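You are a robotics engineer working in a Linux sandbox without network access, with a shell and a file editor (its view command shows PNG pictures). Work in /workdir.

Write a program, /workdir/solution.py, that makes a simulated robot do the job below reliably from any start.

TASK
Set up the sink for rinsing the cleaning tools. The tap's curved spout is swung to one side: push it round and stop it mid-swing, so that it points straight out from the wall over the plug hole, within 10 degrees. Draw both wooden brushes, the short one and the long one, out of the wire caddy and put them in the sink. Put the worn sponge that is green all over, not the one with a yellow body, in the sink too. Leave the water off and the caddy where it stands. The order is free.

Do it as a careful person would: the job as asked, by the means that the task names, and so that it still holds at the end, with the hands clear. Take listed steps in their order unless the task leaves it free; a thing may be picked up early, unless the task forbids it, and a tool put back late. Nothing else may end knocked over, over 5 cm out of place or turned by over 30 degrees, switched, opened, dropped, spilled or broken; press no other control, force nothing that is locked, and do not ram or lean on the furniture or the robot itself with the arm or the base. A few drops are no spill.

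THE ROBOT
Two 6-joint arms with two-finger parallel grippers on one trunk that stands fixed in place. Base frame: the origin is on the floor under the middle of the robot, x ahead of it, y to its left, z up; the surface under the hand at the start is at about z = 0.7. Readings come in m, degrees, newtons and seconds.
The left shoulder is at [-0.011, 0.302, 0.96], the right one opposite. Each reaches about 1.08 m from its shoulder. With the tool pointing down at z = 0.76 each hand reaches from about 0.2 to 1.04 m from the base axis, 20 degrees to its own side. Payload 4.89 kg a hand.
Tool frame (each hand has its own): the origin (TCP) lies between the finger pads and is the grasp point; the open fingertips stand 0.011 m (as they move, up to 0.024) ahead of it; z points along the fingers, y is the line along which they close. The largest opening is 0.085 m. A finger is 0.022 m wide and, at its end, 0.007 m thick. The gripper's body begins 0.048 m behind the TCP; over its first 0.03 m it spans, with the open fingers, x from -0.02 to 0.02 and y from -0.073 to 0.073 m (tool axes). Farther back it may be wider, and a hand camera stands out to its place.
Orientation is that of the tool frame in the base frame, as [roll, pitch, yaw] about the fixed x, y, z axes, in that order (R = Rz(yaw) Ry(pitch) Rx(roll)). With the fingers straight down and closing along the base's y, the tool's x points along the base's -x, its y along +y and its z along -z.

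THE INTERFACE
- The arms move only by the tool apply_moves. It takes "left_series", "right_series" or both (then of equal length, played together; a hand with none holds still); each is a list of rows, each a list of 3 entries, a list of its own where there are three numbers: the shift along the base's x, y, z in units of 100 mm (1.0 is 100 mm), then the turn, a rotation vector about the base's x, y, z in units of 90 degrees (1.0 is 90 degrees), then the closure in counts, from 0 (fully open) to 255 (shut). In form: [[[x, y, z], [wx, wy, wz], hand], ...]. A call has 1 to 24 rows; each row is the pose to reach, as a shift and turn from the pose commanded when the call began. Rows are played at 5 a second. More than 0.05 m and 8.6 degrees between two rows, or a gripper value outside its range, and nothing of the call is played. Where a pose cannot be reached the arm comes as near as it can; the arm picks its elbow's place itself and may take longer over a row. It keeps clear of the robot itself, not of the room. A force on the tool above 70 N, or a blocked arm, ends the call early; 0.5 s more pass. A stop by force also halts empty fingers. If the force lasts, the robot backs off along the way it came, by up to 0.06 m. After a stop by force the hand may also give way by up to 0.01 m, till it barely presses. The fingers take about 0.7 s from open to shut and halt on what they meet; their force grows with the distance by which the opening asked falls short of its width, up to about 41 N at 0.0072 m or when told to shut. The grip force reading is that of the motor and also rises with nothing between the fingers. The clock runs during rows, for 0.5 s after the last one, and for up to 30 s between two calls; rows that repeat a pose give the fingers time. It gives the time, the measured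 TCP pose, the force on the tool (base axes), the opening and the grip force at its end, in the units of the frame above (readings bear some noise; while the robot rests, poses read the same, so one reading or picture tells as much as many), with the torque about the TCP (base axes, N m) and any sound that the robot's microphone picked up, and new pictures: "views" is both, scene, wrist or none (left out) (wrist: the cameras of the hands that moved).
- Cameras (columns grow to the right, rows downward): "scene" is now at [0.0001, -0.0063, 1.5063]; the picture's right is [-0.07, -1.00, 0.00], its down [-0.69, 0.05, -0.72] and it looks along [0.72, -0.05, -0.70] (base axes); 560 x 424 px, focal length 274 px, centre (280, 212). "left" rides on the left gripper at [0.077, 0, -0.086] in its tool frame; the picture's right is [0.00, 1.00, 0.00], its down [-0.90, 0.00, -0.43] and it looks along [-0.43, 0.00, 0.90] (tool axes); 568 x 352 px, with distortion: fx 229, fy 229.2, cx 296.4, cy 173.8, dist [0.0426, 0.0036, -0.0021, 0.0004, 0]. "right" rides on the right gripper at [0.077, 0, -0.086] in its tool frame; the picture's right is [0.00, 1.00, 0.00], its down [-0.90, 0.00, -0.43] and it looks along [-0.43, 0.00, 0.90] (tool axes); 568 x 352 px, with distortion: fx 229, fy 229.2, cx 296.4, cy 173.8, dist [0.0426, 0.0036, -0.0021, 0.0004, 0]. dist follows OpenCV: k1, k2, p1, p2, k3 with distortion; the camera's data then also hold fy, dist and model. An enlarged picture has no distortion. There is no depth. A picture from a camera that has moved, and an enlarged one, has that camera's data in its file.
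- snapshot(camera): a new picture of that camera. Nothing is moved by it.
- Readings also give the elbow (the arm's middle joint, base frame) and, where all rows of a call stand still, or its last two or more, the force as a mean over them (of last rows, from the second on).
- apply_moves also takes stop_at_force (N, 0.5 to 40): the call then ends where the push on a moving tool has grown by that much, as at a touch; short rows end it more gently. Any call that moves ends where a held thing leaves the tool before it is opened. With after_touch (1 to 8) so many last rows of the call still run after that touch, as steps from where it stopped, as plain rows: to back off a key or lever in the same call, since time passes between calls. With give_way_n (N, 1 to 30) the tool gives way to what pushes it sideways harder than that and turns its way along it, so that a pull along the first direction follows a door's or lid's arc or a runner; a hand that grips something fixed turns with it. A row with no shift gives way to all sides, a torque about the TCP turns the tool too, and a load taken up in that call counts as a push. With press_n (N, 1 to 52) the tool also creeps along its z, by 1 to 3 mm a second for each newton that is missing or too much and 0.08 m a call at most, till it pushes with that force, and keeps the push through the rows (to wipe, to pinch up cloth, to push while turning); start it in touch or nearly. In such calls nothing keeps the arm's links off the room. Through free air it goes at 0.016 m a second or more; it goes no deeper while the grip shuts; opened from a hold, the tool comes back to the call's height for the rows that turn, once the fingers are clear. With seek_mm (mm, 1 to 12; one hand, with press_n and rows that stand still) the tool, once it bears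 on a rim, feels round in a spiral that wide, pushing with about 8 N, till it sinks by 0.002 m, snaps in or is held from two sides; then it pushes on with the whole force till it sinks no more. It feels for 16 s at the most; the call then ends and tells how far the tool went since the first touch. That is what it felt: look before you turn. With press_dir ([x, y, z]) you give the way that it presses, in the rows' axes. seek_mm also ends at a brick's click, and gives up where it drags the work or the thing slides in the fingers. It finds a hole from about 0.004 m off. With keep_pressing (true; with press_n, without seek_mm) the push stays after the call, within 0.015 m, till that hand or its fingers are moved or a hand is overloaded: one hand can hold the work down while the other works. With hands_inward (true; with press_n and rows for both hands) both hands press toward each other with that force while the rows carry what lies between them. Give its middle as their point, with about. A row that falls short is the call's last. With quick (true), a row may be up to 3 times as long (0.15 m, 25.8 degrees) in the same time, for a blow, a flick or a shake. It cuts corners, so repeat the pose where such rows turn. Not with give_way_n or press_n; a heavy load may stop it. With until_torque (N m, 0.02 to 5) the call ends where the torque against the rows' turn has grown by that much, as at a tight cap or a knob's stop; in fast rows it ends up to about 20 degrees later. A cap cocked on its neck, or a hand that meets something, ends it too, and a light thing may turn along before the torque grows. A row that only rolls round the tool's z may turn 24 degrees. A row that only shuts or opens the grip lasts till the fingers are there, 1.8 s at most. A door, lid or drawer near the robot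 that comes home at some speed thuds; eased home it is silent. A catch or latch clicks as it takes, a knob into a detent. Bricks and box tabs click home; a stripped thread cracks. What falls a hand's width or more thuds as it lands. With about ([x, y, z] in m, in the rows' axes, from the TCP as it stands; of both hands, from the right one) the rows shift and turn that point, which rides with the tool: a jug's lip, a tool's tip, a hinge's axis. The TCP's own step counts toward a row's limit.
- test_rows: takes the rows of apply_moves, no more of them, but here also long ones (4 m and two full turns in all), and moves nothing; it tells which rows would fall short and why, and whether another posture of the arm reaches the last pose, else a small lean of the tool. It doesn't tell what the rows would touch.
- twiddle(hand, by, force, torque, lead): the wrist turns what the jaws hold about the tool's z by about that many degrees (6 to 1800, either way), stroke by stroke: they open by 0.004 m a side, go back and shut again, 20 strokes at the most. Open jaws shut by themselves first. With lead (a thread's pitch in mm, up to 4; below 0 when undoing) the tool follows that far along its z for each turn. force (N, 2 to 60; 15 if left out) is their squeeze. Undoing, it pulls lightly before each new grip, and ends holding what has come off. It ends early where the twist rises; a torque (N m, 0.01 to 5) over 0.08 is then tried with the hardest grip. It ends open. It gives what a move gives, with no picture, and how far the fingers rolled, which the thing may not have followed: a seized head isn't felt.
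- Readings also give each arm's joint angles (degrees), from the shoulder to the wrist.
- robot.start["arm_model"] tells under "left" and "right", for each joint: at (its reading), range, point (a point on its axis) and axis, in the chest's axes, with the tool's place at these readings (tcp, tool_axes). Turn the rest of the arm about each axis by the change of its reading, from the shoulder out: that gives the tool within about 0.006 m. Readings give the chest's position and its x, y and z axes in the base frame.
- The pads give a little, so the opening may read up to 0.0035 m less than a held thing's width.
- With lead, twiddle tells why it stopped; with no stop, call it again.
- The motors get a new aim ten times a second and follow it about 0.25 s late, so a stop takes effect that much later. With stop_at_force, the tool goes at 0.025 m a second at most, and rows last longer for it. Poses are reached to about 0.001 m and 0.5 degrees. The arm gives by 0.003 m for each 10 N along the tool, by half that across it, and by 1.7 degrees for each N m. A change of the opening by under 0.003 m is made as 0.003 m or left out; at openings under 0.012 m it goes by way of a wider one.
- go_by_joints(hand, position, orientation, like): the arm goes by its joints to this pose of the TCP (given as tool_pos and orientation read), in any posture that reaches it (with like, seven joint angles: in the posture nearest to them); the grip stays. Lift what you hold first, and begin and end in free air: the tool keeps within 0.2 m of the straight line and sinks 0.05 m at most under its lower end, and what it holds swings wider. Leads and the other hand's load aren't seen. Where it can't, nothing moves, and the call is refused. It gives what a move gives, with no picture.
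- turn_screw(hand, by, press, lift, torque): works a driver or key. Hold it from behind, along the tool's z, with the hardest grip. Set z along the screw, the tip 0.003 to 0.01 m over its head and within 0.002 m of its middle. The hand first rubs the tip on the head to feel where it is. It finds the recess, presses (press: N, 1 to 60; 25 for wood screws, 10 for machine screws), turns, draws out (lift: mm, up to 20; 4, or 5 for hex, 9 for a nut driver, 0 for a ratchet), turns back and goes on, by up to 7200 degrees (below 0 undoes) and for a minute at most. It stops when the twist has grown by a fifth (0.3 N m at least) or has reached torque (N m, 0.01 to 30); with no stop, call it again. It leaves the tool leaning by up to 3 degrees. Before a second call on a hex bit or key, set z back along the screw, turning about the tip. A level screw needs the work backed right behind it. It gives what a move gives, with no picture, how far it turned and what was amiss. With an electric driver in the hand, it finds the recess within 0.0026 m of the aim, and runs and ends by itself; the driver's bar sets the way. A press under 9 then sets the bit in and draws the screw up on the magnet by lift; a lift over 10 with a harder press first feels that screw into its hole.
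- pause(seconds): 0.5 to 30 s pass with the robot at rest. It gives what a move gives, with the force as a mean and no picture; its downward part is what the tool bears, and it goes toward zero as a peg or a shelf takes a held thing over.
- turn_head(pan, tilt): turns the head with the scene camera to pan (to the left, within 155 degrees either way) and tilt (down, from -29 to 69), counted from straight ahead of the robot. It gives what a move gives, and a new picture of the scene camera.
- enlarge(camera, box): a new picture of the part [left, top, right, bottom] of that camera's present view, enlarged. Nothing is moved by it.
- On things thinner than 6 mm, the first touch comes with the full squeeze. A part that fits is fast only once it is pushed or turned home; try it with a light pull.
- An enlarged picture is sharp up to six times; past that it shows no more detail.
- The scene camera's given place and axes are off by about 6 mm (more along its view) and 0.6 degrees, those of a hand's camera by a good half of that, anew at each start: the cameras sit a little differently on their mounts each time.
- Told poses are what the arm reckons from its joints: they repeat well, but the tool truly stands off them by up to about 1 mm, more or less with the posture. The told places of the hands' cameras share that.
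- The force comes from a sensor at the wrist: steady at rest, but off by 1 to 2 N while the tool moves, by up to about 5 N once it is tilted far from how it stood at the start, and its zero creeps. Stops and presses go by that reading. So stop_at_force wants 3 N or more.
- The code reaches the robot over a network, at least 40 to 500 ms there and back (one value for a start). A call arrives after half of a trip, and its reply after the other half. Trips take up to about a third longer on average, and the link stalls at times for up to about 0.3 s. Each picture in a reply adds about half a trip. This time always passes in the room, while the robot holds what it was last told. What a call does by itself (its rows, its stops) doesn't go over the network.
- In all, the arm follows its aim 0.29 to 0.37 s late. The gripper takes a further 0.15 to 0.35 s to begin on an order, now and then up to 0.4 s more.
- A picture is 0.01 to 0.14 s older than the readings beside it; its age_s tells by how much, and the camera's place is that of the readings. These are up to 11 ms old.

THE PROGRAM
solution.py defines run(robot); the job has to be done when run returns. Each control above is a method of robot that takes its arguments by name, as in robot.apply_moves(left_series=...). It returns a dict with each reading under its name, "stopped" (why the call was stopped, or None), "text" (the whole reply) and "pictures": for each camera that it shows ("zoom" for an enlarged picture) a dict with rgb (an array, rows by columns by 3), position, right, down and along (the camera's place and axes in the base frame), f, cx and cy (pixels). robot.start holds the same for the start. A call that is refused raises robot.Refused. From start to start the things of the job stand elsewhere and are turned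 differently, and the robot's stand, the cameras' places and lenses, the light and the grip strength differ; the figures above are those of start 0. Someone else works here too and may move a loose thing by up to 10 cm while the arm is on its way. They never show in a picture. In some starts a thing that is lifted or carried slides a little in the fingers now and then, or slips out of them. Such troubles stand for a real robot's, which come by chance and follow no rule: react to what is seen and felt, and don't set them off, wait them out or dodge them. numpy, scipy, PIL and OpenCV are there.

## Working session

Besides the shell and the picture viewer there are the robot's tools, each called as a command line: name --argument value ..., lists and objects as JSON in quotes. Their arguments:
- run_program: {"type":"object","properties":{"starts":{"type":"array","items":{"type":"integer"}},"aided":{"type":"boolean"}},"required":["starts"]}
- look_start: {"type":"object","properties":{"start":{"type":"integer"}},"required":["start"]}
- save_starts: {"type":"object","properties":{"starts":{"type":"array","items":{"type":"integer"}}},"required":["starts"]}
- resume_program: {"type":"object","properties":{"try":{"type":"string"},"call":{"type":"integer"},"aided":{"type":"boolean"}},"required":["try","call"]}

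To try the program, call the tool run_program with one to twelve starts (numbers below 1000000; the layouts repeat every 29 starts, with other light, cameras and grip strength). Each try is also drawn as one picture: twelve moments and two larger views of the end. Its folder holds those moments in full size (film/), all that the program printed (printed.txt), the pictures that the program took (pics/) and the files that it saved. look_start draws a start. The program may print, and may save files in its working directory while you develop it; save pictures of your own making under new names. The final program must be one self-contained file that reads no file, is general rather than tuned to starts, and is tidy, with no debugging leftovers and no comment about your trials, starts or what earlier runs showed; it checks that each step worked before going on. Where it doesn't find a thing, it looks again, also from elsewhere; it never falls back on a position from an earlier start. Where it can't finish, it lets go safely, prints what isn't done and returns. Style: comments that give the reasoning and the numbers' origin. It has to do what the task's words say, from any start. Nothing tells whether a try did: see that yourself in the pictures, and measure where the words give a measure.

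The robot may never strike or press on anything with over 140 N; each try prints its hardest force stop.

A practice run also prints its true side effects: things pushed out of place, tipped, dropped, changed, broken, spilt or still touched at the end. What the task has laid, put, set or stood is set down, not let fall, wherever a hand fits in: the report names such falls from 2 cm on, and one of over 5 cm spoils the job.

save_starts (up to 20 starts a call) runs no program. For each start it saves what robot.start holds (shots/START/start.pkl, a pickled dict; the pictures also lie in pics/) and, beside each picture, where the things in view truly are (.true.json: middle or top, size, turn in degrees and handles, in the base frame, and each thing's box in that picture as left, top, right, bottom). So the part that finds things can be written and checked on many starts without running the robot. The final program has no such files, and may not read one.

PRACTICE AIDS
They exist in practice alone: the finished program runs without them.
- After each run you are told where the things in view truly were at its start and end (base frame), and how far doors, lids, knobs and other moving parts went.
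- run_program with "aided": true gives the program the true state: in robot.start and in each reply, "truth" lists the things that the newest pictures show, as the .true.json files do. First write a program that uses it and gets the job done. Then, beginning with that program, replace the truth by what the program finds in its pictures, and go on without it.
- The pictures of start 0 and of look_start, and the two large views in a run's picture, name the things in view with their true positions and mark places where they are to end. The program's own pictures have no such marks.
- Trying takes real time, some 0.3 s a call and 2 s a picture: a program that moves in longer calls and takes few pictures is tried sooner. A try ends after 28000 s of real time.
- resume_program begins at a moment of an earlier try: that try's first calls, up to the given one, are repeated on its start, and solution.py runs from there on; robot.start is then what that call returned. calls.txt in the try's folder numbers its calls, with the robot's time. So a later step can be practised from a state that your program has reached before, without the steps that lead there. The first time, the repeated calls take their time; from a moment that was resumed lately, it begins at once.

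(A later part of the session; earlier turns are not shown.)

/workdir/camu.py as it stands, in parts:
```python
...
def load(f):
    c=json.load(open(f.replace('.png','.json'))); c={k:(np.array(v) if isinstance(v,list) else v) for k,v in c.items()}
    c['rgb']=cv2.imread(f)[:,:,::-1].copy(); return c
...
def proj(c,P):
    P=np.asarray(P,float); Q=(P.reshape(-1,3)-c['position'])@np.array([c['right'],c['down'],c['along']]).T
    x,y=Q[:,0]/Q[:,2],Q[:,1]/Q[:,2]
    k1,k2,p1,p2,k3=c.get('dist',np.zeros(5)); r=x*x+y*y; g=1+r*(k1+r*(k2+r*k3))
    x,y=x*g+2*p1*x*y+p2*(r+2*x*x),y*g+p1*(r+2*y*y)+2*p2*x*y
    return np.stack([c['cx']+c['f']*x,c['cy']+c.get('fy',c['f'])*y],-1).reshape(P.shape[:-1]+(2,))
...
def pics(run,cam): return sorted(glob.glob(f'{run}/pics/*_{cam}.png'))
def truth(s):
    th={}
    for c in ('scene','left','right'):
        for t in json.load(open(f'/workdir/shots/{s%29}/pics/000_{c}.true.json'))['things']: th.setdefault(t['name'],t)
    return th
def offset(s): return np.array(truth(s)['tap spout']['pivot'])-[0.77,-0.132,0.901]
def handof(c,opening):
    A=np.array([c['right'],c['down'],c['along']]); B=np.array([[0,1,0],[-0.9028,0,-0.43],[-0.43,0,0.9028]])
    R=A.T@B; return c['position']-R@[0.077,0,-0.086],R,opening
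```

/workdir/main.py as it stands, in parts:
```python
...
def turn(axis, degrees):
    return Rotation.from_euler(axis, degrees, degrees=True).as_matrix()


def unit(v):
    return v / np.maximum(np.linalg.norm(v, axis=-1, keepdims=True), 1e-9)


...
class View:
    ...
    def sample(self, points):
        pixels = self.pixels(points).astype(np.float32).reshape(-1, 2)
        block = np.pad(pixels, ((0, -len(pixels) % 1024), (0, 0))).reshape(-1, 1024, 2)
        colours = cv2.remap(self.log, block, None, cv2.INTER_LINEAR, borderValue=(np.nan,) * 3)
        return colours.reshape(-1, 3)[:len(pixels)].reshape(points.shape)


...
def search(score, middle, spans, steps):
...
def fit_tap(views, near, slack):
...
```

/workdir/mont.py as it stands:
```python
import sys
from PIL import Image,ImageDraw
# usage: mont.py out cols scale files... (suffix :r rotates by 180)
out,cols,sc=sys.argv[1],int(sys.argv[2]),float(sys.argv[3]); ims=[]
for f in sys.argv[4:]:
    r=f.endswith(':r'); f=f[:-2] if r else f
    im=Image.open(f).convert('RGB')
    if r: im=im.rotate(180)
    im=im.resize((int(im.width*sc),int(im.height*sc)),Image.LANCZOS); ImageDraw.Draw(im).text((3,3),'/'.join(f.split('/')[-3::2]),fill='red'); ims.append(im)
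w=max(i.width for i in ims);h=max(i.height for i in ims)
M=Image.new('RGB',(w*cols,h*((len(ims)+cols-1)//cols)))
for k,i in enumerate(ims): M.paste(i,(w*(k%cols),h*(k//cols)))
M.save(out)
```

View /workdir/v/a.png

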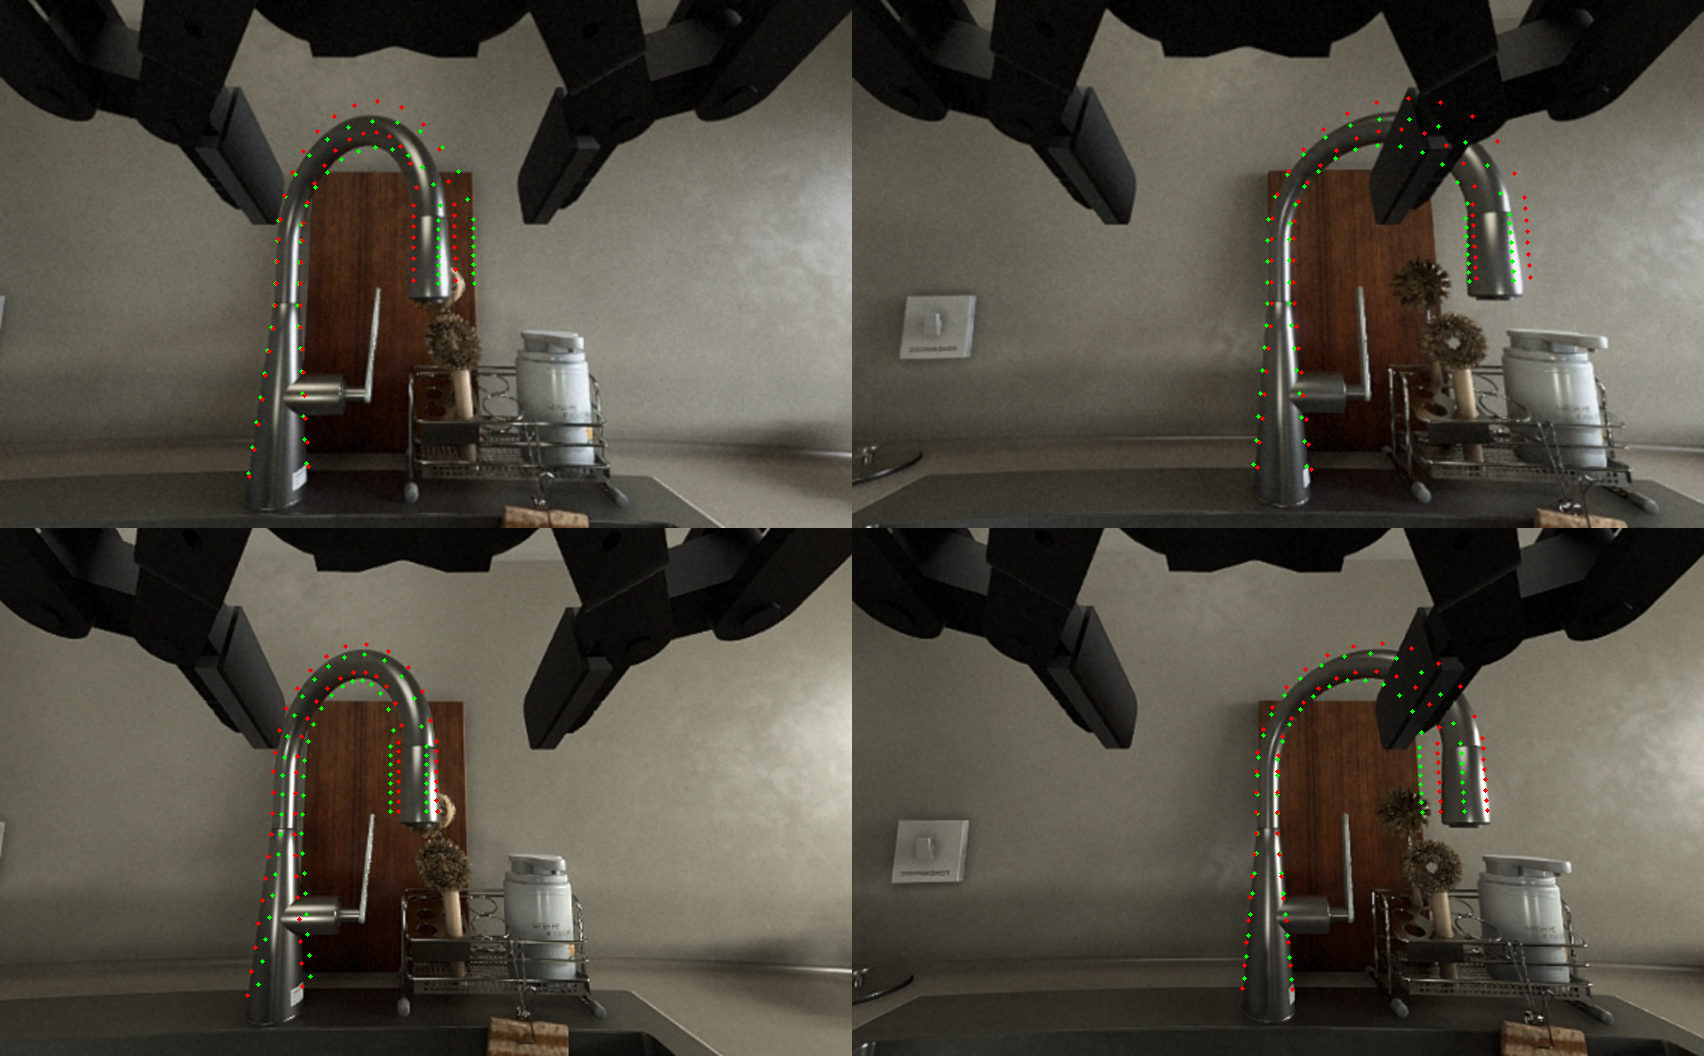

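View /workdir/v/b.png

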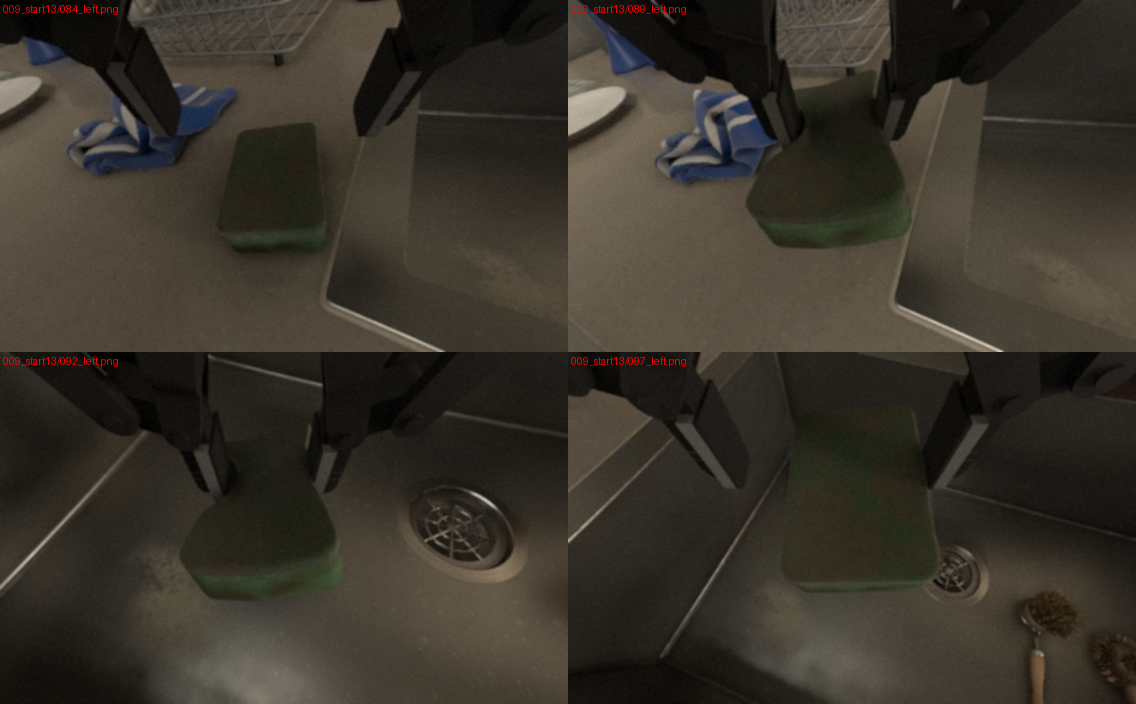

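```bash
cd /workdir && cat > t_fg.py <<'E'
import pickle,sys
from t_st import *
def startview(s,side):
    S=pickle.load(open(f'shots/{s}/start.pkl','rb')); p=S['pictures'][side]
    return p,np.array(S[side+'_tool_pos']),M.turn('xyz',S[side+'_orientation']),S[side+'_grip_width']
if __name__=='__main__':
    for s in (0,1,2,3,15):
        p,t,R,w=startview(s,'right'); print(s,(p['position']-t)@R,np.array(p['along'])@R,p['f'],p['cx'],p['cy'],p['dist'],w)
    ims=[]
    for s in (15,16,9):
        f=[f for f in pics(f'runs/009_start{s}','right') if '000_' not in f][0]; c=load(f); t,R,_=handof(c,0.085)
        sc=5; im=cv2.resize(np.clip((c['rgb'][:,:,::-1]/255.)**0.6*255,0,255).astype(np.uint8),None,fx=sc,fy=sc,interpolation=cv2.INTER_CUBIC)
        for sd in(-1,1):
            for x in(-0.011,0.011):
                for y,z in((0.0425,0.011),(0.0495,0.011),(0.0425,-0.0265)):
                    u=proj(c,t+R@[x,sd*y,z]); cv2.circle(im,(int((u[0]+.5)*sc),int((u[1]+.5)*sc)),3,(0,0,255),-1)
        ims.append(im[180*sc:,130*sc:470*sc][::-1,::-1][100:])
    cv2.imwrite('v/a.png',cv2.resize(np.vstack(ims[:2]),None,fx=0.9,fy=0.9))
E
python3 t_fg.py
```

```text
0 [ 0.0788  0.0005 -0.0862] [-0.4298 -0.0011  0.903 ] 229.0 296.4 173.8 [ 0.0426  0.0036 -0.0021  0.0004  0.    ] 0.0851
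1 [ 0.0787 -0.0006 -0.0862] [-0.4307  0.0004  0.9025] 229.0 296.4 173.8 [ 0.0426  0.0036 -0.0021  0.0004  0.    ] 0.0853
2 [ 0.0785 -0.001  -0.0862] [-0.4298 -0.0006  0.9029] 229.0 296.4 173.8 [ 0.0426  0.0036 -0.0021  0.0004  0.    ] 0.0852
3 [ 0.0751  0.0001 -0.0863] [-0.4295 -0.0014  0.9031] 229.0 296.4 173.8 [ 0.0426  0.0036 -0.0021  0.0004  0.    ] 0.0853
15 [ 0.0775  0.0018 -0.0852] [-0.4307  0.0011  0.9025] 229.0 296.4 173.8 [ 0.0426  0.0036 -0.0021  0.0004  0.    ] 0.0853
```

View /workdir/v/a.png

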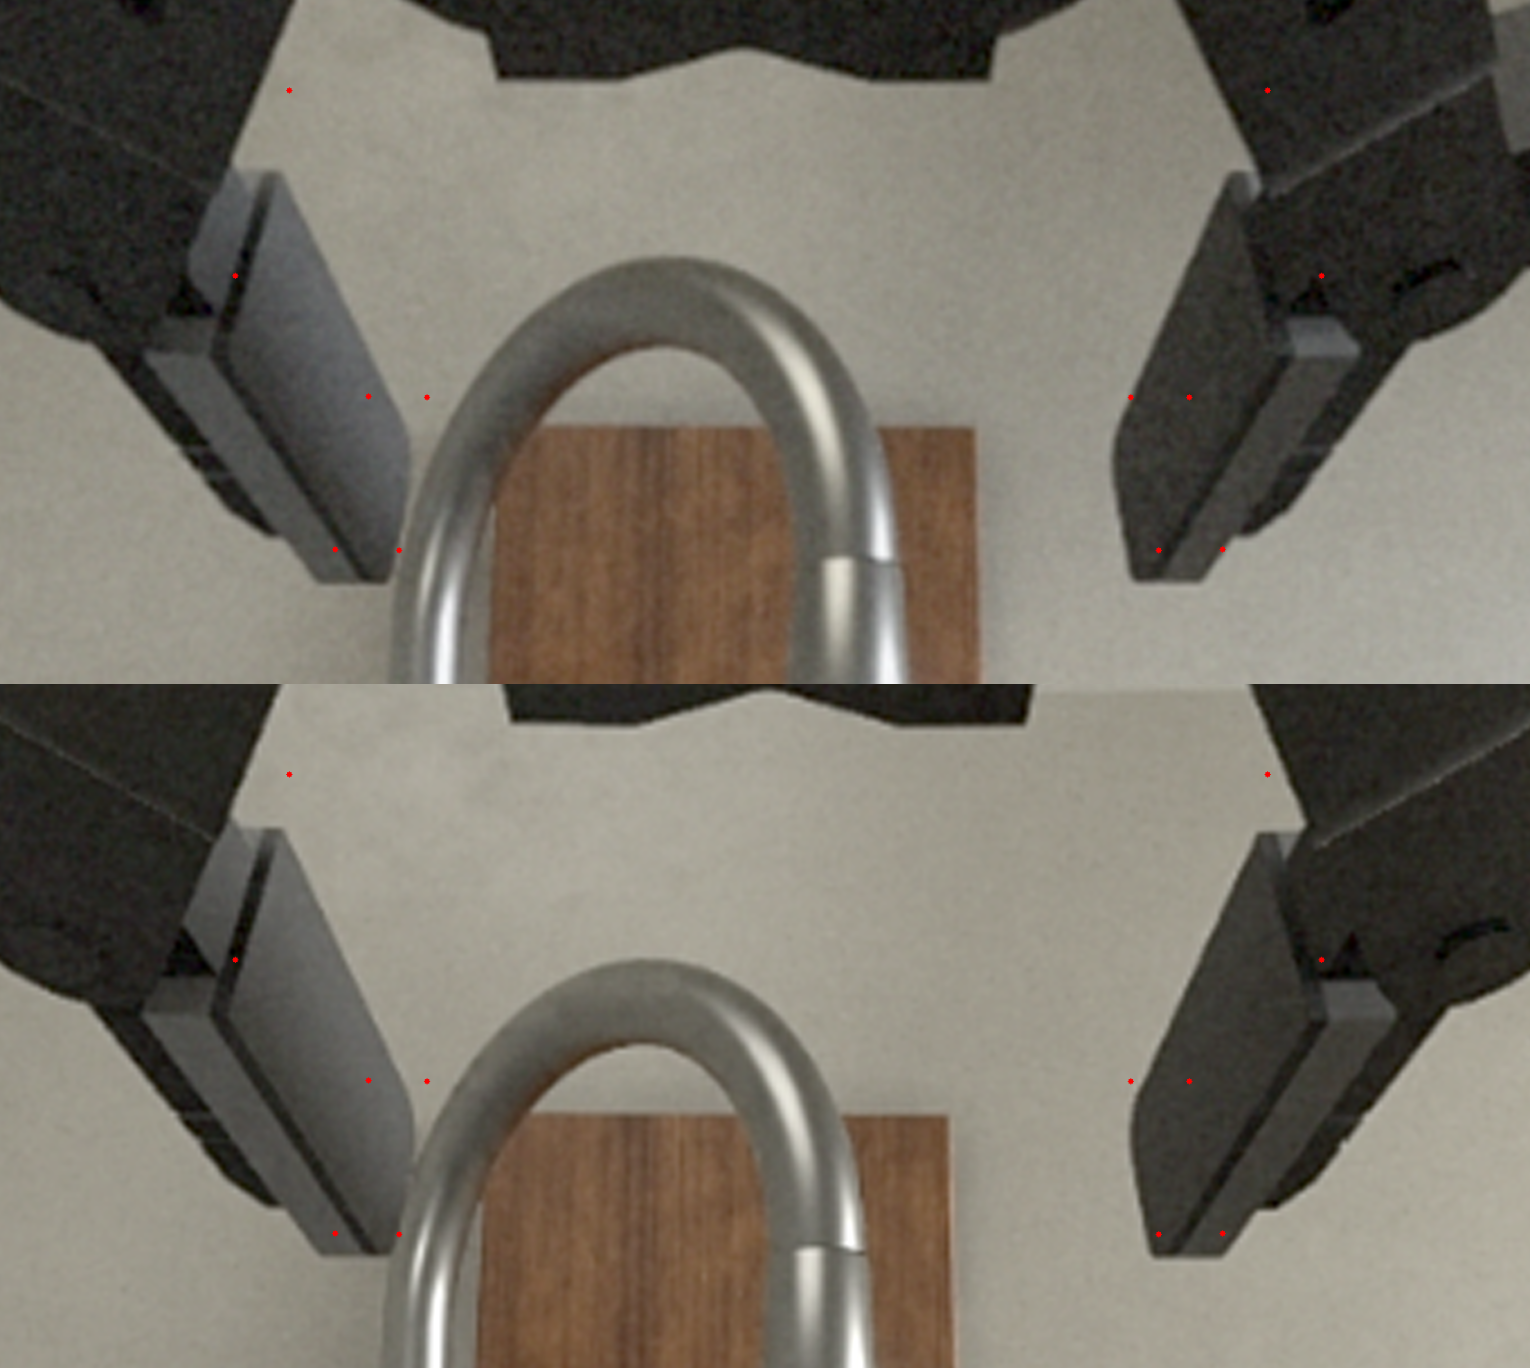

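```bash
cd /workdir && cat > t_cal.py <<'E'
from t_fg import *
def pad_outline(width,TIP=0.011,TH=0.007,HW=0.011):
    t=np.linspace(0.1,0.9,6)[:,None]; rows=[]
    for side in(-1,1):
        y=side*width/2
        corners=np.array([(-HW,y,TIP-0.035),(-HW,y,TIP),(HW,y,TIP),(HW,y+side*TH,TIP),(HW,y+side*TH,TIP-0.005)])
        for a,b in zip(corners,corners[1:]):
            rows.append(np.c_[a+t*(b-a),np.tile(side*unit(b-a),(len(t),1))])
    r=np.vstack(rows); return r[:,:3],r[:,3:]
def cal(items,**kw):
    def score(trials,coarse):
        total=0
        gap=0.0016 if coarse else 0.0005
        for view,pos,R,w in items:
            p,tg=pad_outline(w,**kw)
            line=pos+(p-trials[:,None])@R.T
            out=unit(np.cross(tg@R.T,line-view.eye))
            total=total+np.nan_to_num(np.clip((view.sample(line+gap*out)-view.sample(line-gap*out)).mean(-1),-0.2,0.4)).mean(1)
        return total/len(items)
    return search(score,(0,0,0),(0.016,0.012,0.02),(0.002,0.002,0.002))
if __name__=='__main__':
    res=[]
    for s in range(40):
        for side in('left','right'):
            p,t,R,w=startview(s,side)
            o,v=cal([(M.View(p),t,R,w)]); res.append(np.r_[o*1000,v, (p['position']-t)@R*1000-[77,0,-86]])
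    res=np.array(res); print(res[:10].round(2)); print(res.mean(0),res.std(0),res.min(0),res.max(0),sep='\n'); print(np.sort(res[:,3]).round(2)); print(np.corrcoef(res[:,[0,1,2,4,5,6]].T).round(2))
E
time python3 t_cal.py
```

```text
[[-1.5   1.    3.25  0.18 -0.15  0.9   0.37]
 [ 4.25  1.   -2.75  0.26  1.85  0.54 -0.16]
 [ 0.5   0.25 -2.    0.22  0.1   0.7   0.4 ]
 [ 5.25 -0.25  5.5   0.17  1.7  -0.6  -0.2 ]
 [ 2.5  -4.75 -3.5   0.16  0.5   0.4   0.6 ]
 [ 0.    6.    0.5   0.17  1.5  -1.   -0.2 ]
 [-0.25  2.5   4.25  0.19 -0.5  -0.5   0.7 ]
 [ 2.5   0.5   0.75  0.2  -1.85  0.1  -0.33]
 [-0.25 -4.25 13.    0.18  0.65 -0.34  0.54]
 [ 9.25  4.75 -7.25  0.24 -0.6  -1.72 -0.33]]
[ 5.1906  0.8    -0.8375  0.1894 -0.188   0.0226  0.1391]
[5.5643 3.8882 7.7053 0.036  0.9762 0.8445 0.4025]
[-20.25    -5.75   -20.25     0.1284  -2.      -1.7163  -0.5   ]
[16.25   11.     25.      0.2842  1.9     2.1     1.    ]
[0.13 0.13 0.14 0.14 0.14 0.14 0.14 0.14 0.15 0.15 0.16 0.16 0.16 0.16 0.16 0.16 0.16 0.16 0.16 0.16 0.17 0.17 0.17 0.17 0.17 0.17 0.17 0.17 0.17 0.17 0.17 0.17 0.18 0.18 0.18 0.18 0.18 0.18 0.18
 0.18 0.18 0.18 0.19 0.19 0.19 0.19 0.19 0.19 0.19 0.19 0.19 0.19 0.19 0.2  0.2  0.2  0.2  0.2  0.21 0.21 0.21 0.21 0.22 0.22 0.22 0.22 0.22 0.23 0.23 0.23 0.24 0.25 0.25 0.25 0.26 0.26 0.26 0.28
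 0.28 0.28]
[[ 1.   -0.05 -0.71 -0.16 -0.01 -0.13]
 [-0.05  1.   -0.08  0.14 -0.31 -0.37]
 [-0.71 -0.08  1.   -0.03  0.11  0.2 ]
 [-0.16  0.14 -0.03  1.   -0.09  0.04]
 [-0.01 -0.31  0.11 -0.09  1.    0.07]
 [-0.13 -0.37  0.2   0.04  0.07  1.  ]]
real	0m4.167s
user	0m3.457s
sys	0m0.881s
```

```bash
cd /workdir && cat > t_cal2.py <<'E'
from t_cal import *
def show(p,t,R,w,o,sc=4,**kw):
    c={k:(np.array(v) if isinstance(v,list) else v) for k,v in p.items()}
    im=cv2.resize(np.clip((c['rgb'][:,:,::-1]/255.)**0.6*255,0,255).astype(np.uint8),None,fx=sc,fy=sc,interpolation=cv2.INTER_CUBIC)
    P,tg=pad_outline(w,**kw); line=t+(P-o)@R.T; out=unit(np.cross(tg@R.T,line-c['position']))
    for pts,col in((line,(0,0,255)),(line+0.0016*out,(0,255,0))):
        for u in proj(c,pts): cv2.circle(im,(int((u[0]+.5)*sc),int((u[1]+.5)*sc)),2,col,-1)
    return im[185*sc:320*sc,150*sc:440*sc][::-1,::-1]
if __name__=='__main__':
    ims=[]
    for s,side in((0,'right'),(4,'right')):
        p,t,R,w=startview(s,side); o,v=cal([(M.View(p),t,R,w)]); ims.append(show(p,t,R,w,o))
    cv2.imwrite('v/a.png',np.vstack(ims))
E
python3 t_cal2.py
```

```text
(no output)
```

View /workdir/v/a.png

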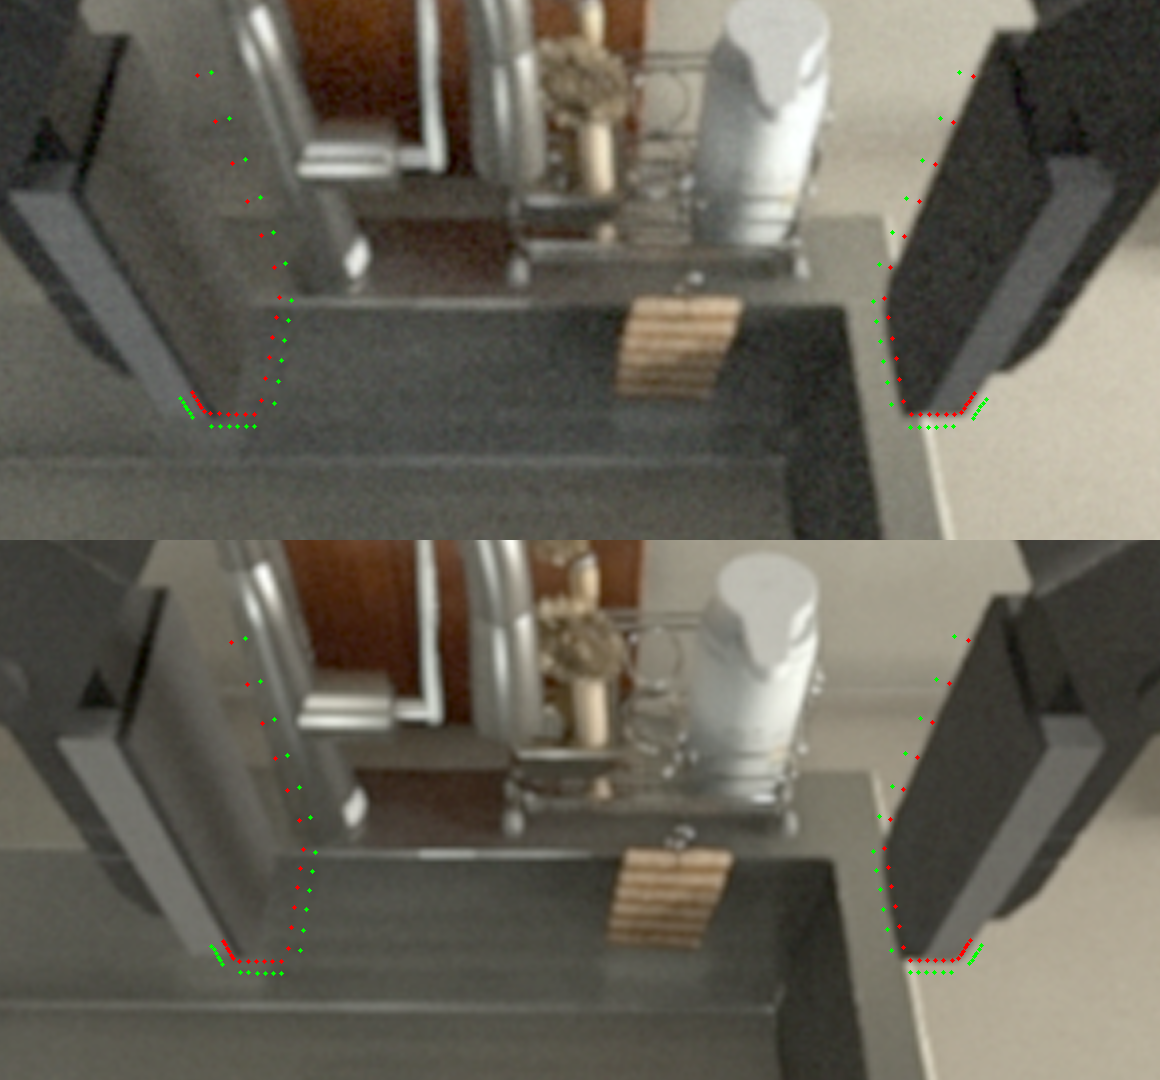

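```bash
cd /workdir && cat > t_tr.py <<'E'
import sys,re,ast,glob,numpy as np
from scipy.spatial.transform import Rotation as Rot
def rows(run):
    out=[]
    for l in open(run+'/trace.txt'):
        if l.startswith('('):
            m=re.match(r'\((\d+), (\w+), ([\d.]+), (\(.*?\)), (\(.*?\)), (\(.*?\)), ([\d.e-]+), ([\d.e-]+), ([\d.e-]+), (.*)',l)
            out.append(dict(n=int(m[1]),side=m[2],t=float(m[3]),p=np.array(eval(m[4])),o=np.array(eval(m[5])),f=np.array(eval(m[6])),w=float(m[7]),sq=float(m[8]),txt=m[10],th={}))
        else:
            m=re.match(r'\s+(\d+) (.{6}) (.*)',l)
            if out: out[-1]['th'][m[2]]=eval(m[3])
    return out
if __name__=='__main__':
  for run in sys.argv[1:]:
    R=rows(run); s=run+' '; last=None
    for r in R:
        last=r['th'].get('worn s',last)
        if r['side']=='left' and r['w']<0.07 and last:
            d=(np.array(last[0])-r['p'])@Rot.from_euler('xyz',r['o'],degrees=True).as_matrix()
            s+=' | z%.3f w%.0f f%.0f %s'%(r['p'][2],r['w']*1000,r['sq'],(d*1000).round().astype(int))
            if len(s)<70: s+=' tilt %.0f'%np.degrees(np.arccos(-Rot.from_euler('xyz',r['o'],degrees=True).as_matrix()[2,2]))
    print(s[5:])
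E
python3 t_tr.py runs/009_start{3,8,9,10,13,14,17,18,20}; grep -h "touch\|SOUND\|STOP" runs/009_*/log.txt | cut -c1-200
```

```text
009_start3  | z0.927 w39 f10 [-2  0 11] tilt 11 | z1.003 w40 f7 [-1  0 15] | z0.830 w40 f8 [-1  0 15] | z0.730 w39 f9 [-2  0 12]
009_start8  | z0.934 w40 f8 [-1  1 20] tilt 19 | z1.008 w40 f5 [ 1  0 26] | z0.830 w40 f5 [ 1  1 26] | z0.744 w40 f7 [ 0  0 23]
009_start9  | z0.934 w41 f8 [ 0  2 19] tilt 16 | z1.009 w40 f6 [-1  2 24] | z0.830 w40 f6 [-1  2 24] | z0.741 w40 f6 [-1  1 21]
009_start10  | z0.924 w40 f11 [9 0 8] tilt 0 | z1.000 w40 f8 [ 9  0 10] | z0.831 w40 f8 [ 8  1 10] | z0.725 w40 f9 [9 0 8]
009_start13  | z0.935 w40 f8 [ 4  1 19] tilt 19 | z1.008 w39 f6 [ 6  1 26] | z0.830 w39 f5 [ 6  0 26] | z0.745 w39 f6 [ 5  1 24]
009_start14  | z0.924 w40 f11 [6 0 8] tilt 5 | z1.000 w40 f8 [ 6 -1 10] | z0.830 w40 f8 [5 0 9] | z0.725 w40 f8 [5 0 8]
009_start17  | z0.929 w40 f10 [-1  1 14] tilt 12 | z1.006 w40 f8 [ 0  0 19] | z0.830 w40 f7 [ 0 -1 19] | z0.734 w40 f8 [ 0  1 15]
009_start18  | z0.933 w40 f8 [ 8  1 16] tilt 22 | z1.005 w40 f6 [ 9  1 20] | z0.830 w40 f6 [ 9  0 22] | z0.742 w40 f7 [ 8  1 19]
009_start20  | z0.933 w42 f9 [16  1 12] tilt 22 | z1.005 w41 f6 [18  1 17] | z0.830 w41 f6 [17  1 18] | z0.741 w41 f7 [17  1 16]
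```

```bash
cd /workdir && python3 - <<'E'
from camu import *
t=truth(0); print({k:(v.get('centre'),v.get('size'),v.get('yaw'),v.get('foot_top_z')) for k,v in t.items() if 'rack' in k or 'drain' in k or 'cloth' in k})
print([k for k in t])
L=[]
for s in range(29):
    t=truth(s); sp=t['worn stained sponge']; o=offset(s); c=np.array(sp['centre'])-o-[0.513,-0.135,0]
    L.append((round(c[0],3),round(c[1],3),s,round(o[0],2),round(o[1],2),sp.get('size'),sp.get('yaw')))
for l in sorted(L): print(l)
E
```

```text
{}
['tap spout', 'wooden dish brush', 'sink bowl', 'coconut fibre pot brush', 'worn stained sponge']
(np.float64(-0.219), np.float64(0.459), 20, np.float64(0.0), np.float64(0.0), None, None)
(np.float64(-0.216), np.float64(0.492), 14, np.float64(0.0), np.float64(0.0), None, None)
(np.float64(-0.214), np.float64(0.499), 12, np.float64(0.0), np.float64(0.05), None, None)
(np.float64(-0.193), np.float64(0.451), 24, np.float64(0.0), np.float64(-0.05), None, None)
(np.float64(-0.19), np.float64(0.469), 6, np.float64(0.0), np.float64(0.0), None, None)
(np.float64(-0.184), np.float64(0.453), 13, np.float64(0.0), np.float64(0.0), None, None)
(np.float64(-0.152), np.float64(0.467), 10, np.float64(0.0), np.float64(0.0), None, None)
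(np.float64(-0.137), np.float64(0.478), 5, np.float64(0.0), np.float64(0.05), None, None)
(np.float64(-0.115), np.float64(0.475), 1, np.float64(0.0), np.float64(-0.05), None, None)
(np.float64(-0.112), np.float64(0.48), 3, np.float64(0.0), np.float64(0.0), None, None)
(np.float64(-0.108), np.float64(0.48), 21, np.float64(0.05), np.float64(0.05), None, None)
(np.float64(-0.094), np.float64(0.452), 17, np.float64(0.0), np.float64(0.05), None, None)
(np.float64(-0.086), np.float64(0.49), 26, np.float64(0.0), np.float64(0.05), None, None)
(np.float64(-0.084), np.float64(0.474), 27, np.float64(0.05), np.float64(0.05), None, None)
(np.float64(-0.076), np.float64(0.47), 0, np.float64(0.0), np.float64(0.0), None, None)
(np.float64(-0.046), np.float64(0.488), 15, np.float64(0.0), np.float64(0.05), None, None)
(np.float64(-0.032), np.float64(0.473), 18, np.float64(0.0), np.float64(0.0), None, None)
(np.float64(-0.006), np.float64(0.485), 4, np.float64(0.0), np.float64(0.0), None, None)
(np.float64(0.059), np.float64(0.445), 8, np.float64(0.0), np.float64(0.0), None, None)
(np.float64(0.068), np.float64(0.469), 9, np.float64(0.0), np.float64(0.05), None, None)
(np.float64(0.074), np.float64(0.485), 11, np.float64(0.0), np.float64(0.05), None, None)
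(np.float64(0.088), np.float64(0.47), 19, np.float64(0.0), np.float64(0.05), None, None)
(np.float64(0.093), np.float64(0.45), 28, np.float64(0.0), np.float64(-0.05), None, None)
(np.float64(0.107), np.float64(0.463), 16, np.float64(0.0), np.float64(0.0), None, None)
(np.float64(0.119), np.float64(0.454), 22, np.float64(0.0), np.float64(0.0), None, None)
(np.float64(0.122), np.float64(0.474), 2, np.float64(0.0), np.float64(-0.05), None, None)
(np.float64(0.188), np.float64(0.458), 7, np.float64(0.0), np.float64(0.0), None, None)
(np.float64(0.191), np.float64(0.448), 23, np.float64(0.05), np.float64(0.05), None, None)
(np.float64(0.199), np.float64(0.475), 25, np.float64(0.0), np.float64(0.0), None, None)
```

```bash
cd /workdir && python3 mont.py v/a.png 2 1.3 $(for s in 8 9; do ls runs/009_start$s/pics/*left.png | tail -5 | head -3 | sed -n '1p;3p' | sed 's/$/:r/'; done)
```

```text
(no output)
```

View /workdir/v/a.png

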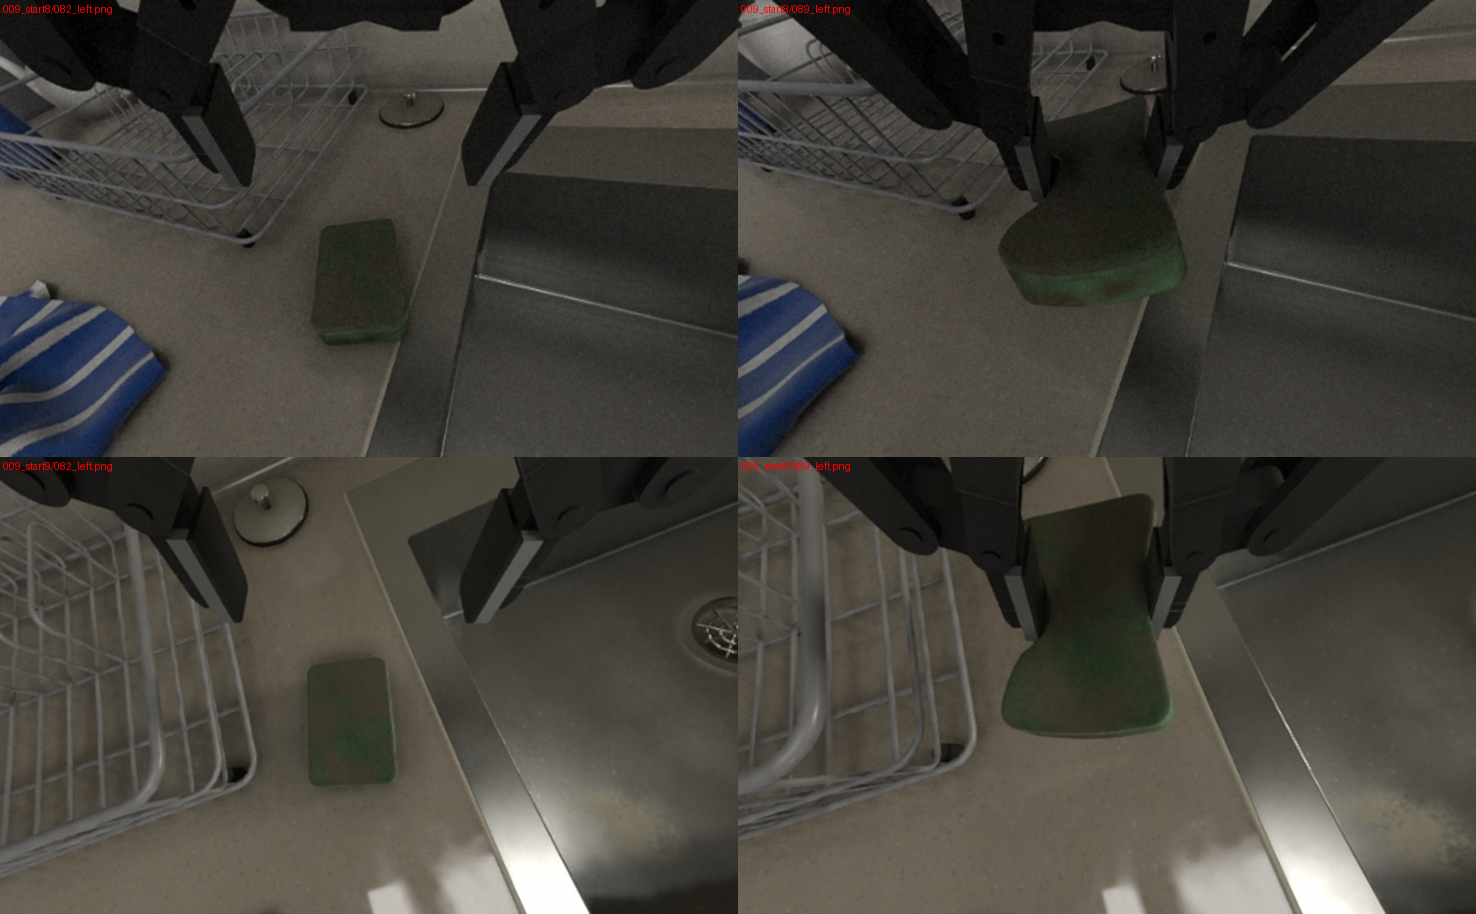

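```bash
cd /workdir && cat > t_cal3.py <<'E'
from t_cal2 import *
from t_tr import rows
import os
def wallpics():
    out=[]
    for run in sorted(glob.glob('runs/008_*')+glob.glob('runs/009_*')):
        s=int(run.split('start')[1]); R=[r for r in rows(run) if r['side']=='right' and r['n'] in(5,7)]
        fs=[f for f in pics(run,'right') if '000_' not in f][:2]
        out.append((s,[(load(f),r['p'],M.turn('xyz',r['o']),r['w']) for f,r in zip(fs,R)]))
    return out
if __name__=='__main__':
    W=wallpics(); res=[]; ims=[]
    for s,it in W:
        a=[cal([(M.View(c),t,R,w)]) for c,t,R,w in it]
        c,t,R,w=it[0]
        print(s,*[np.r_[o*1000,v].round(2) for o,v in a],((c['position']-t)@R*1000-[77,0,-86]).round(1)); res.append(a[0][0])
        if s in(15,4): ims.append(show(c,t,R,w,a[0][0]))
    print(np.mean(res,0)*1000,np.std(res,0)*1000); cv2.imwrite('v/a.png',np.vstack(ims))
E
python3 t_cal3.py
```

```text
3 [ 0.75  0.   -0.5   0.4 ] [ 1.75  0.   -0.25  0.35] [-0.2  0.5  1.6]
4 [ 5.    2.75 -2.    0.36] [ 4.75  3.   -2.25  0.31] [-0.6 -1.9  0.4]
6 [-3.25  1.25  5.5   0.39] [-3.25  1.25  5.75  0.33] [-0.2 -1.6 -0.1]
7 [-1.25  3.75  1.    0.36] [-1.    4.    1.75  0.31] [ 0.2 -0.6 -0.9]
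10 [ 3.5 -1.5  0.5  0.4] [ 4.25 -1.5   0.25  0.37] [ 0.1  1.5 -0.1]
11 [ 2.25 -1.    8.    0.4 ] [ 2.   -1.    8.    0.37] [-0.7 -0.8  1.4]
13 [ 1.25 -1.25 -2.25  0.39] [ 1.25 -0.75 -1.75  0.36] [-0.7 -1.4 -0.2]
14 [3.25 2.25 4.75 0.4 ] [3.   2.25 4.75 0.36] [-1.  -0.3  1.2]
15 [-4.5  -4.   -5.    0.38] [-4.   -4.25 -4.5   0.35] [1.6 1.6 1.7]
16 [-3.5   1.    1.    0.37] [-3.25  1.    0.5   0.34] [-0.1 -1.5 -0.8]
17 [4.25 1.25 1.   0.39] [3.75 1.5  1.25 0.38] [-0.5  1.1 -0.8]
18 [ 3.25  0.75 -6.25  0.39] [ 4.75  0.25 -5.5   0.37] [ 0.4 -0.2  1.5]
20 [1.   0.   4.   0.39] [ 1.75 -0.25  3.25  0.34] [-0.2  1.3  0.6]
3 [ 1.25  0.   -0.5   0.4 ] [ 1.    0.25 -0.25  0.34] [-0.6  0.5  1.7]
8 [-0.25 -2.5   3.75  0.4 ] [ 0.   -2.    4.25  0.34] [-0.6  1.1  1.6]
9 [-0.5 -0.5  3.5  0.4] [-0.5  -0.75  4.25  0.36] [-0.7  1.   1.4]
[0.7812 0.1406 1.0313] [2.7541 1.91   3.6995]
```

View /workdir/v/a.png

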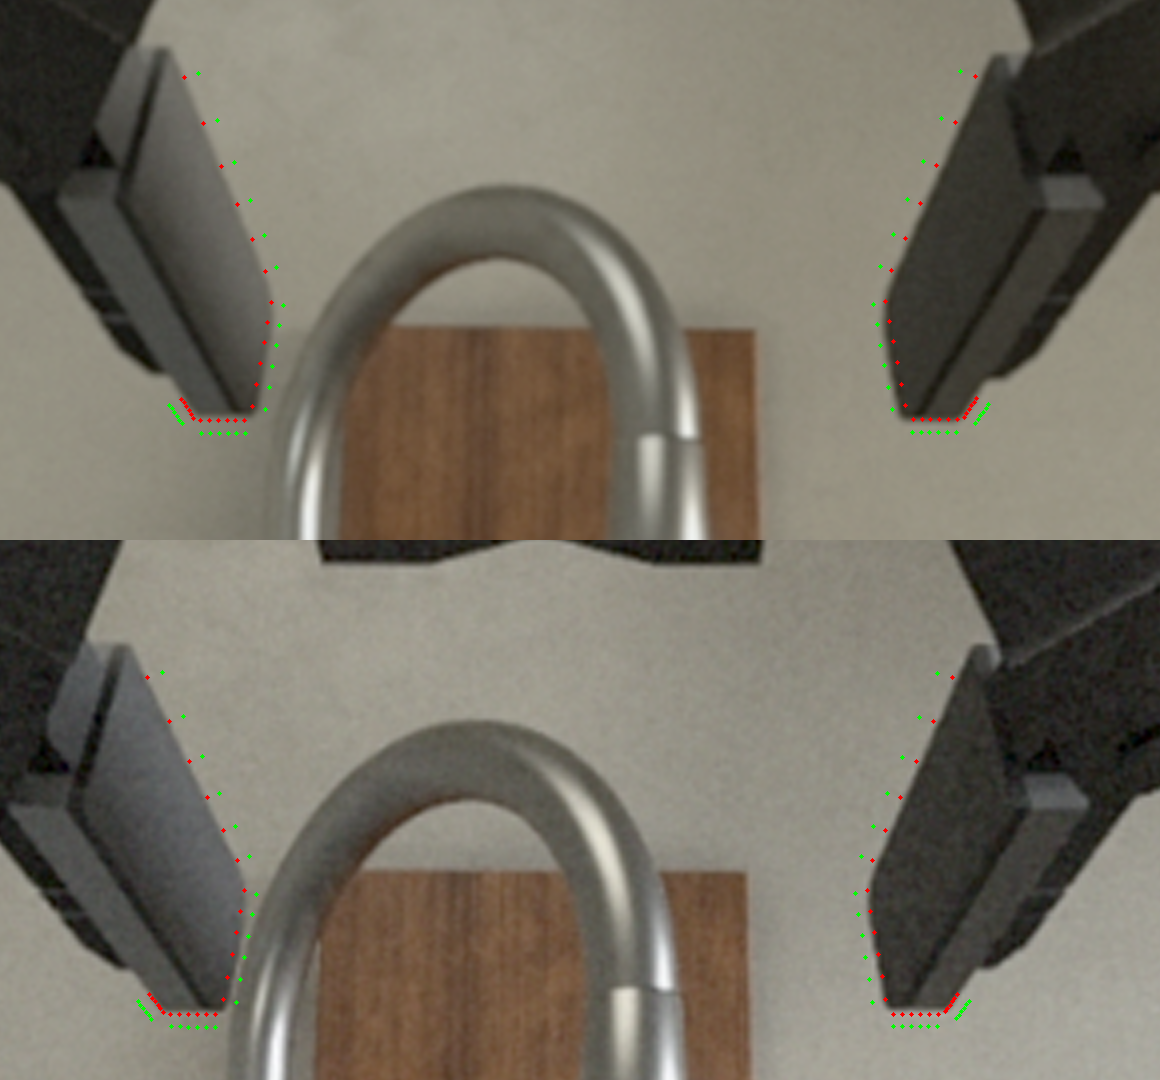

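```bash
cd /workdir && cat > t_cal4.py <<'E'
from t_cal3 import *
def paired(run,side):
    R=[r for r in rows(run) if r['side']==side]; out=[]
    for f in pics(run,side):
        if '000_' in f: continue
        c=load(f); t0,R0,_=handof(c,0)
        r=min(R,key=lambda r:np.linalg.norm(r['p']-t0)+0.1*np.linalg.norm(M.turn('xyz',r['o'])-R0))
        out.append((f,c,r))
    return out
if __name__=='__main__':
  for s in (3,14):
    for side in('right','left'):
        print(s,side,[((c['position']-r['p']-M.turn('xyz',r['o'])@[0.077,0,-0.086])*1000).round(1).tolist() for f,c,r in paired(f'runs/009_start{s}',side)][:12])
  for s,it in wallpics():
    o,v=cal([(M.View(it[0][0]),*it[0][1:])]); out=[]
    for use in(0,1):
        vs=[]
        for c,t,R,w in it:
            h=type('H',(),dict(position=t,rotation=R,width=w)); c=dict(c); c['position']=c['position']+use*R@o; vs.append(M.View(c,h))
        true=np.array([0.77,-0.132,0])+offset(s); foot,a,v=M.fit_tap(vs,true+[0.013,0.011,0],0.05); out+=[((foot-true)[:2]*1000).round(1),round(a,1),round(v,3)]
    print(s,*out)
E
python3 t_cal4.py
```

```text
3 right [[1.8, 0.5, -0.0], [1.6, -0.1, -0.3], [1.4, 0.2, 0.4], [1.5, 0.6, 0.4], [1.7, 0.4, 0.9], [1.4, 0.4, -0.2], [1.7, 0.2, -0.1], [1.3, 0.4, 0.1], [2.3, 0.1, 0.5], [1.7, 0.4, 0.3], [1.3, 0.3, -0.0], [1.1, 0.4, 0.4]]
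3 left [[0.2, -0.7, -0.8], [0.3, -0.0, 0.3], [0.1, -0.5, -0.4], [0.6, -0.6, -0.6], [-0.0, -0.1, -0.6], [0.4, -0.5, -0.1]]
14 right [[1.5, -0.3, 0.5], [1.0, -0.6, 0.2], [1.5, -0.5, 0.5], [1.4, 0.0, 0.2], [1.8, -0.7, -0.1], [2.0, -0.2, 0.2], [1.6, -0.5, -0.3], [1.4, -0.3, 0.6], [1.7, -0.5, 0.1], [1.7, -0.6, 0.2], [1.5, -0.4, 0.8], [1.7, -0.3, 0.4]]
14 left [[0.1, -0.1, -0.4], [-0.1, -0.7, -0.5], [0.4, -0.4, -0.4], [0.1, -0.3, -0.2], [0.1, -0.7, -0.1]]
3 [3. 1.] 50.3 0.403 [0.  2.3] 61.6 0.381
4 [6. 1.] 51.6 0.375 [7.  0.4] 50.3 0.361
6 [-4.  -0.3] 50.3 0.403 [1. 1.] 50.6 0.395
7 [ 1.  -5.9] 50.3 0.365 [ 2.  -1.5] 51.2 0.377
10 [1.  2.9] 50.6 0.41 [2.  0.4] 50.6 0.41
11 [-5.  1.] 50.0 0.413 [ 3.  -0.3] 50.3 0.403
13 [6.  2.3] 50.9 0.387 [6.  1.6] 51.2 0.379
14 [-3.  -2.1] 49.7 0.402 [ 2.  -0.3] 50.0 0.411
15 [5.  3.5] 65.9 0.374 [4.  0.4] 51.2 0.371
16 [11.  -5.9] 47.8 0.344 [3. 1.] 51.2 0.388
17 [ 1.  -2.1] 50.6 0.424 [ 1.  -1.5] 50.0 0.413
18 [8.  0.4] 50.9 0.407 [1.  1.6] 50.9 0.403
20 [-2.   2.3] 50.6 0.402 [5.  2.9] 51.6 0.398
3 [3. 1.] 50.0 0.402 [2. 1.] 50.3 0.395
8 [-3.   1.6] 50.3 0.411 [ 1.  -0.3] 60.9 0.401
9 [-2.   0.4] 50.0 0.403 [ 2.  -0.3] 50.0 0.412
```

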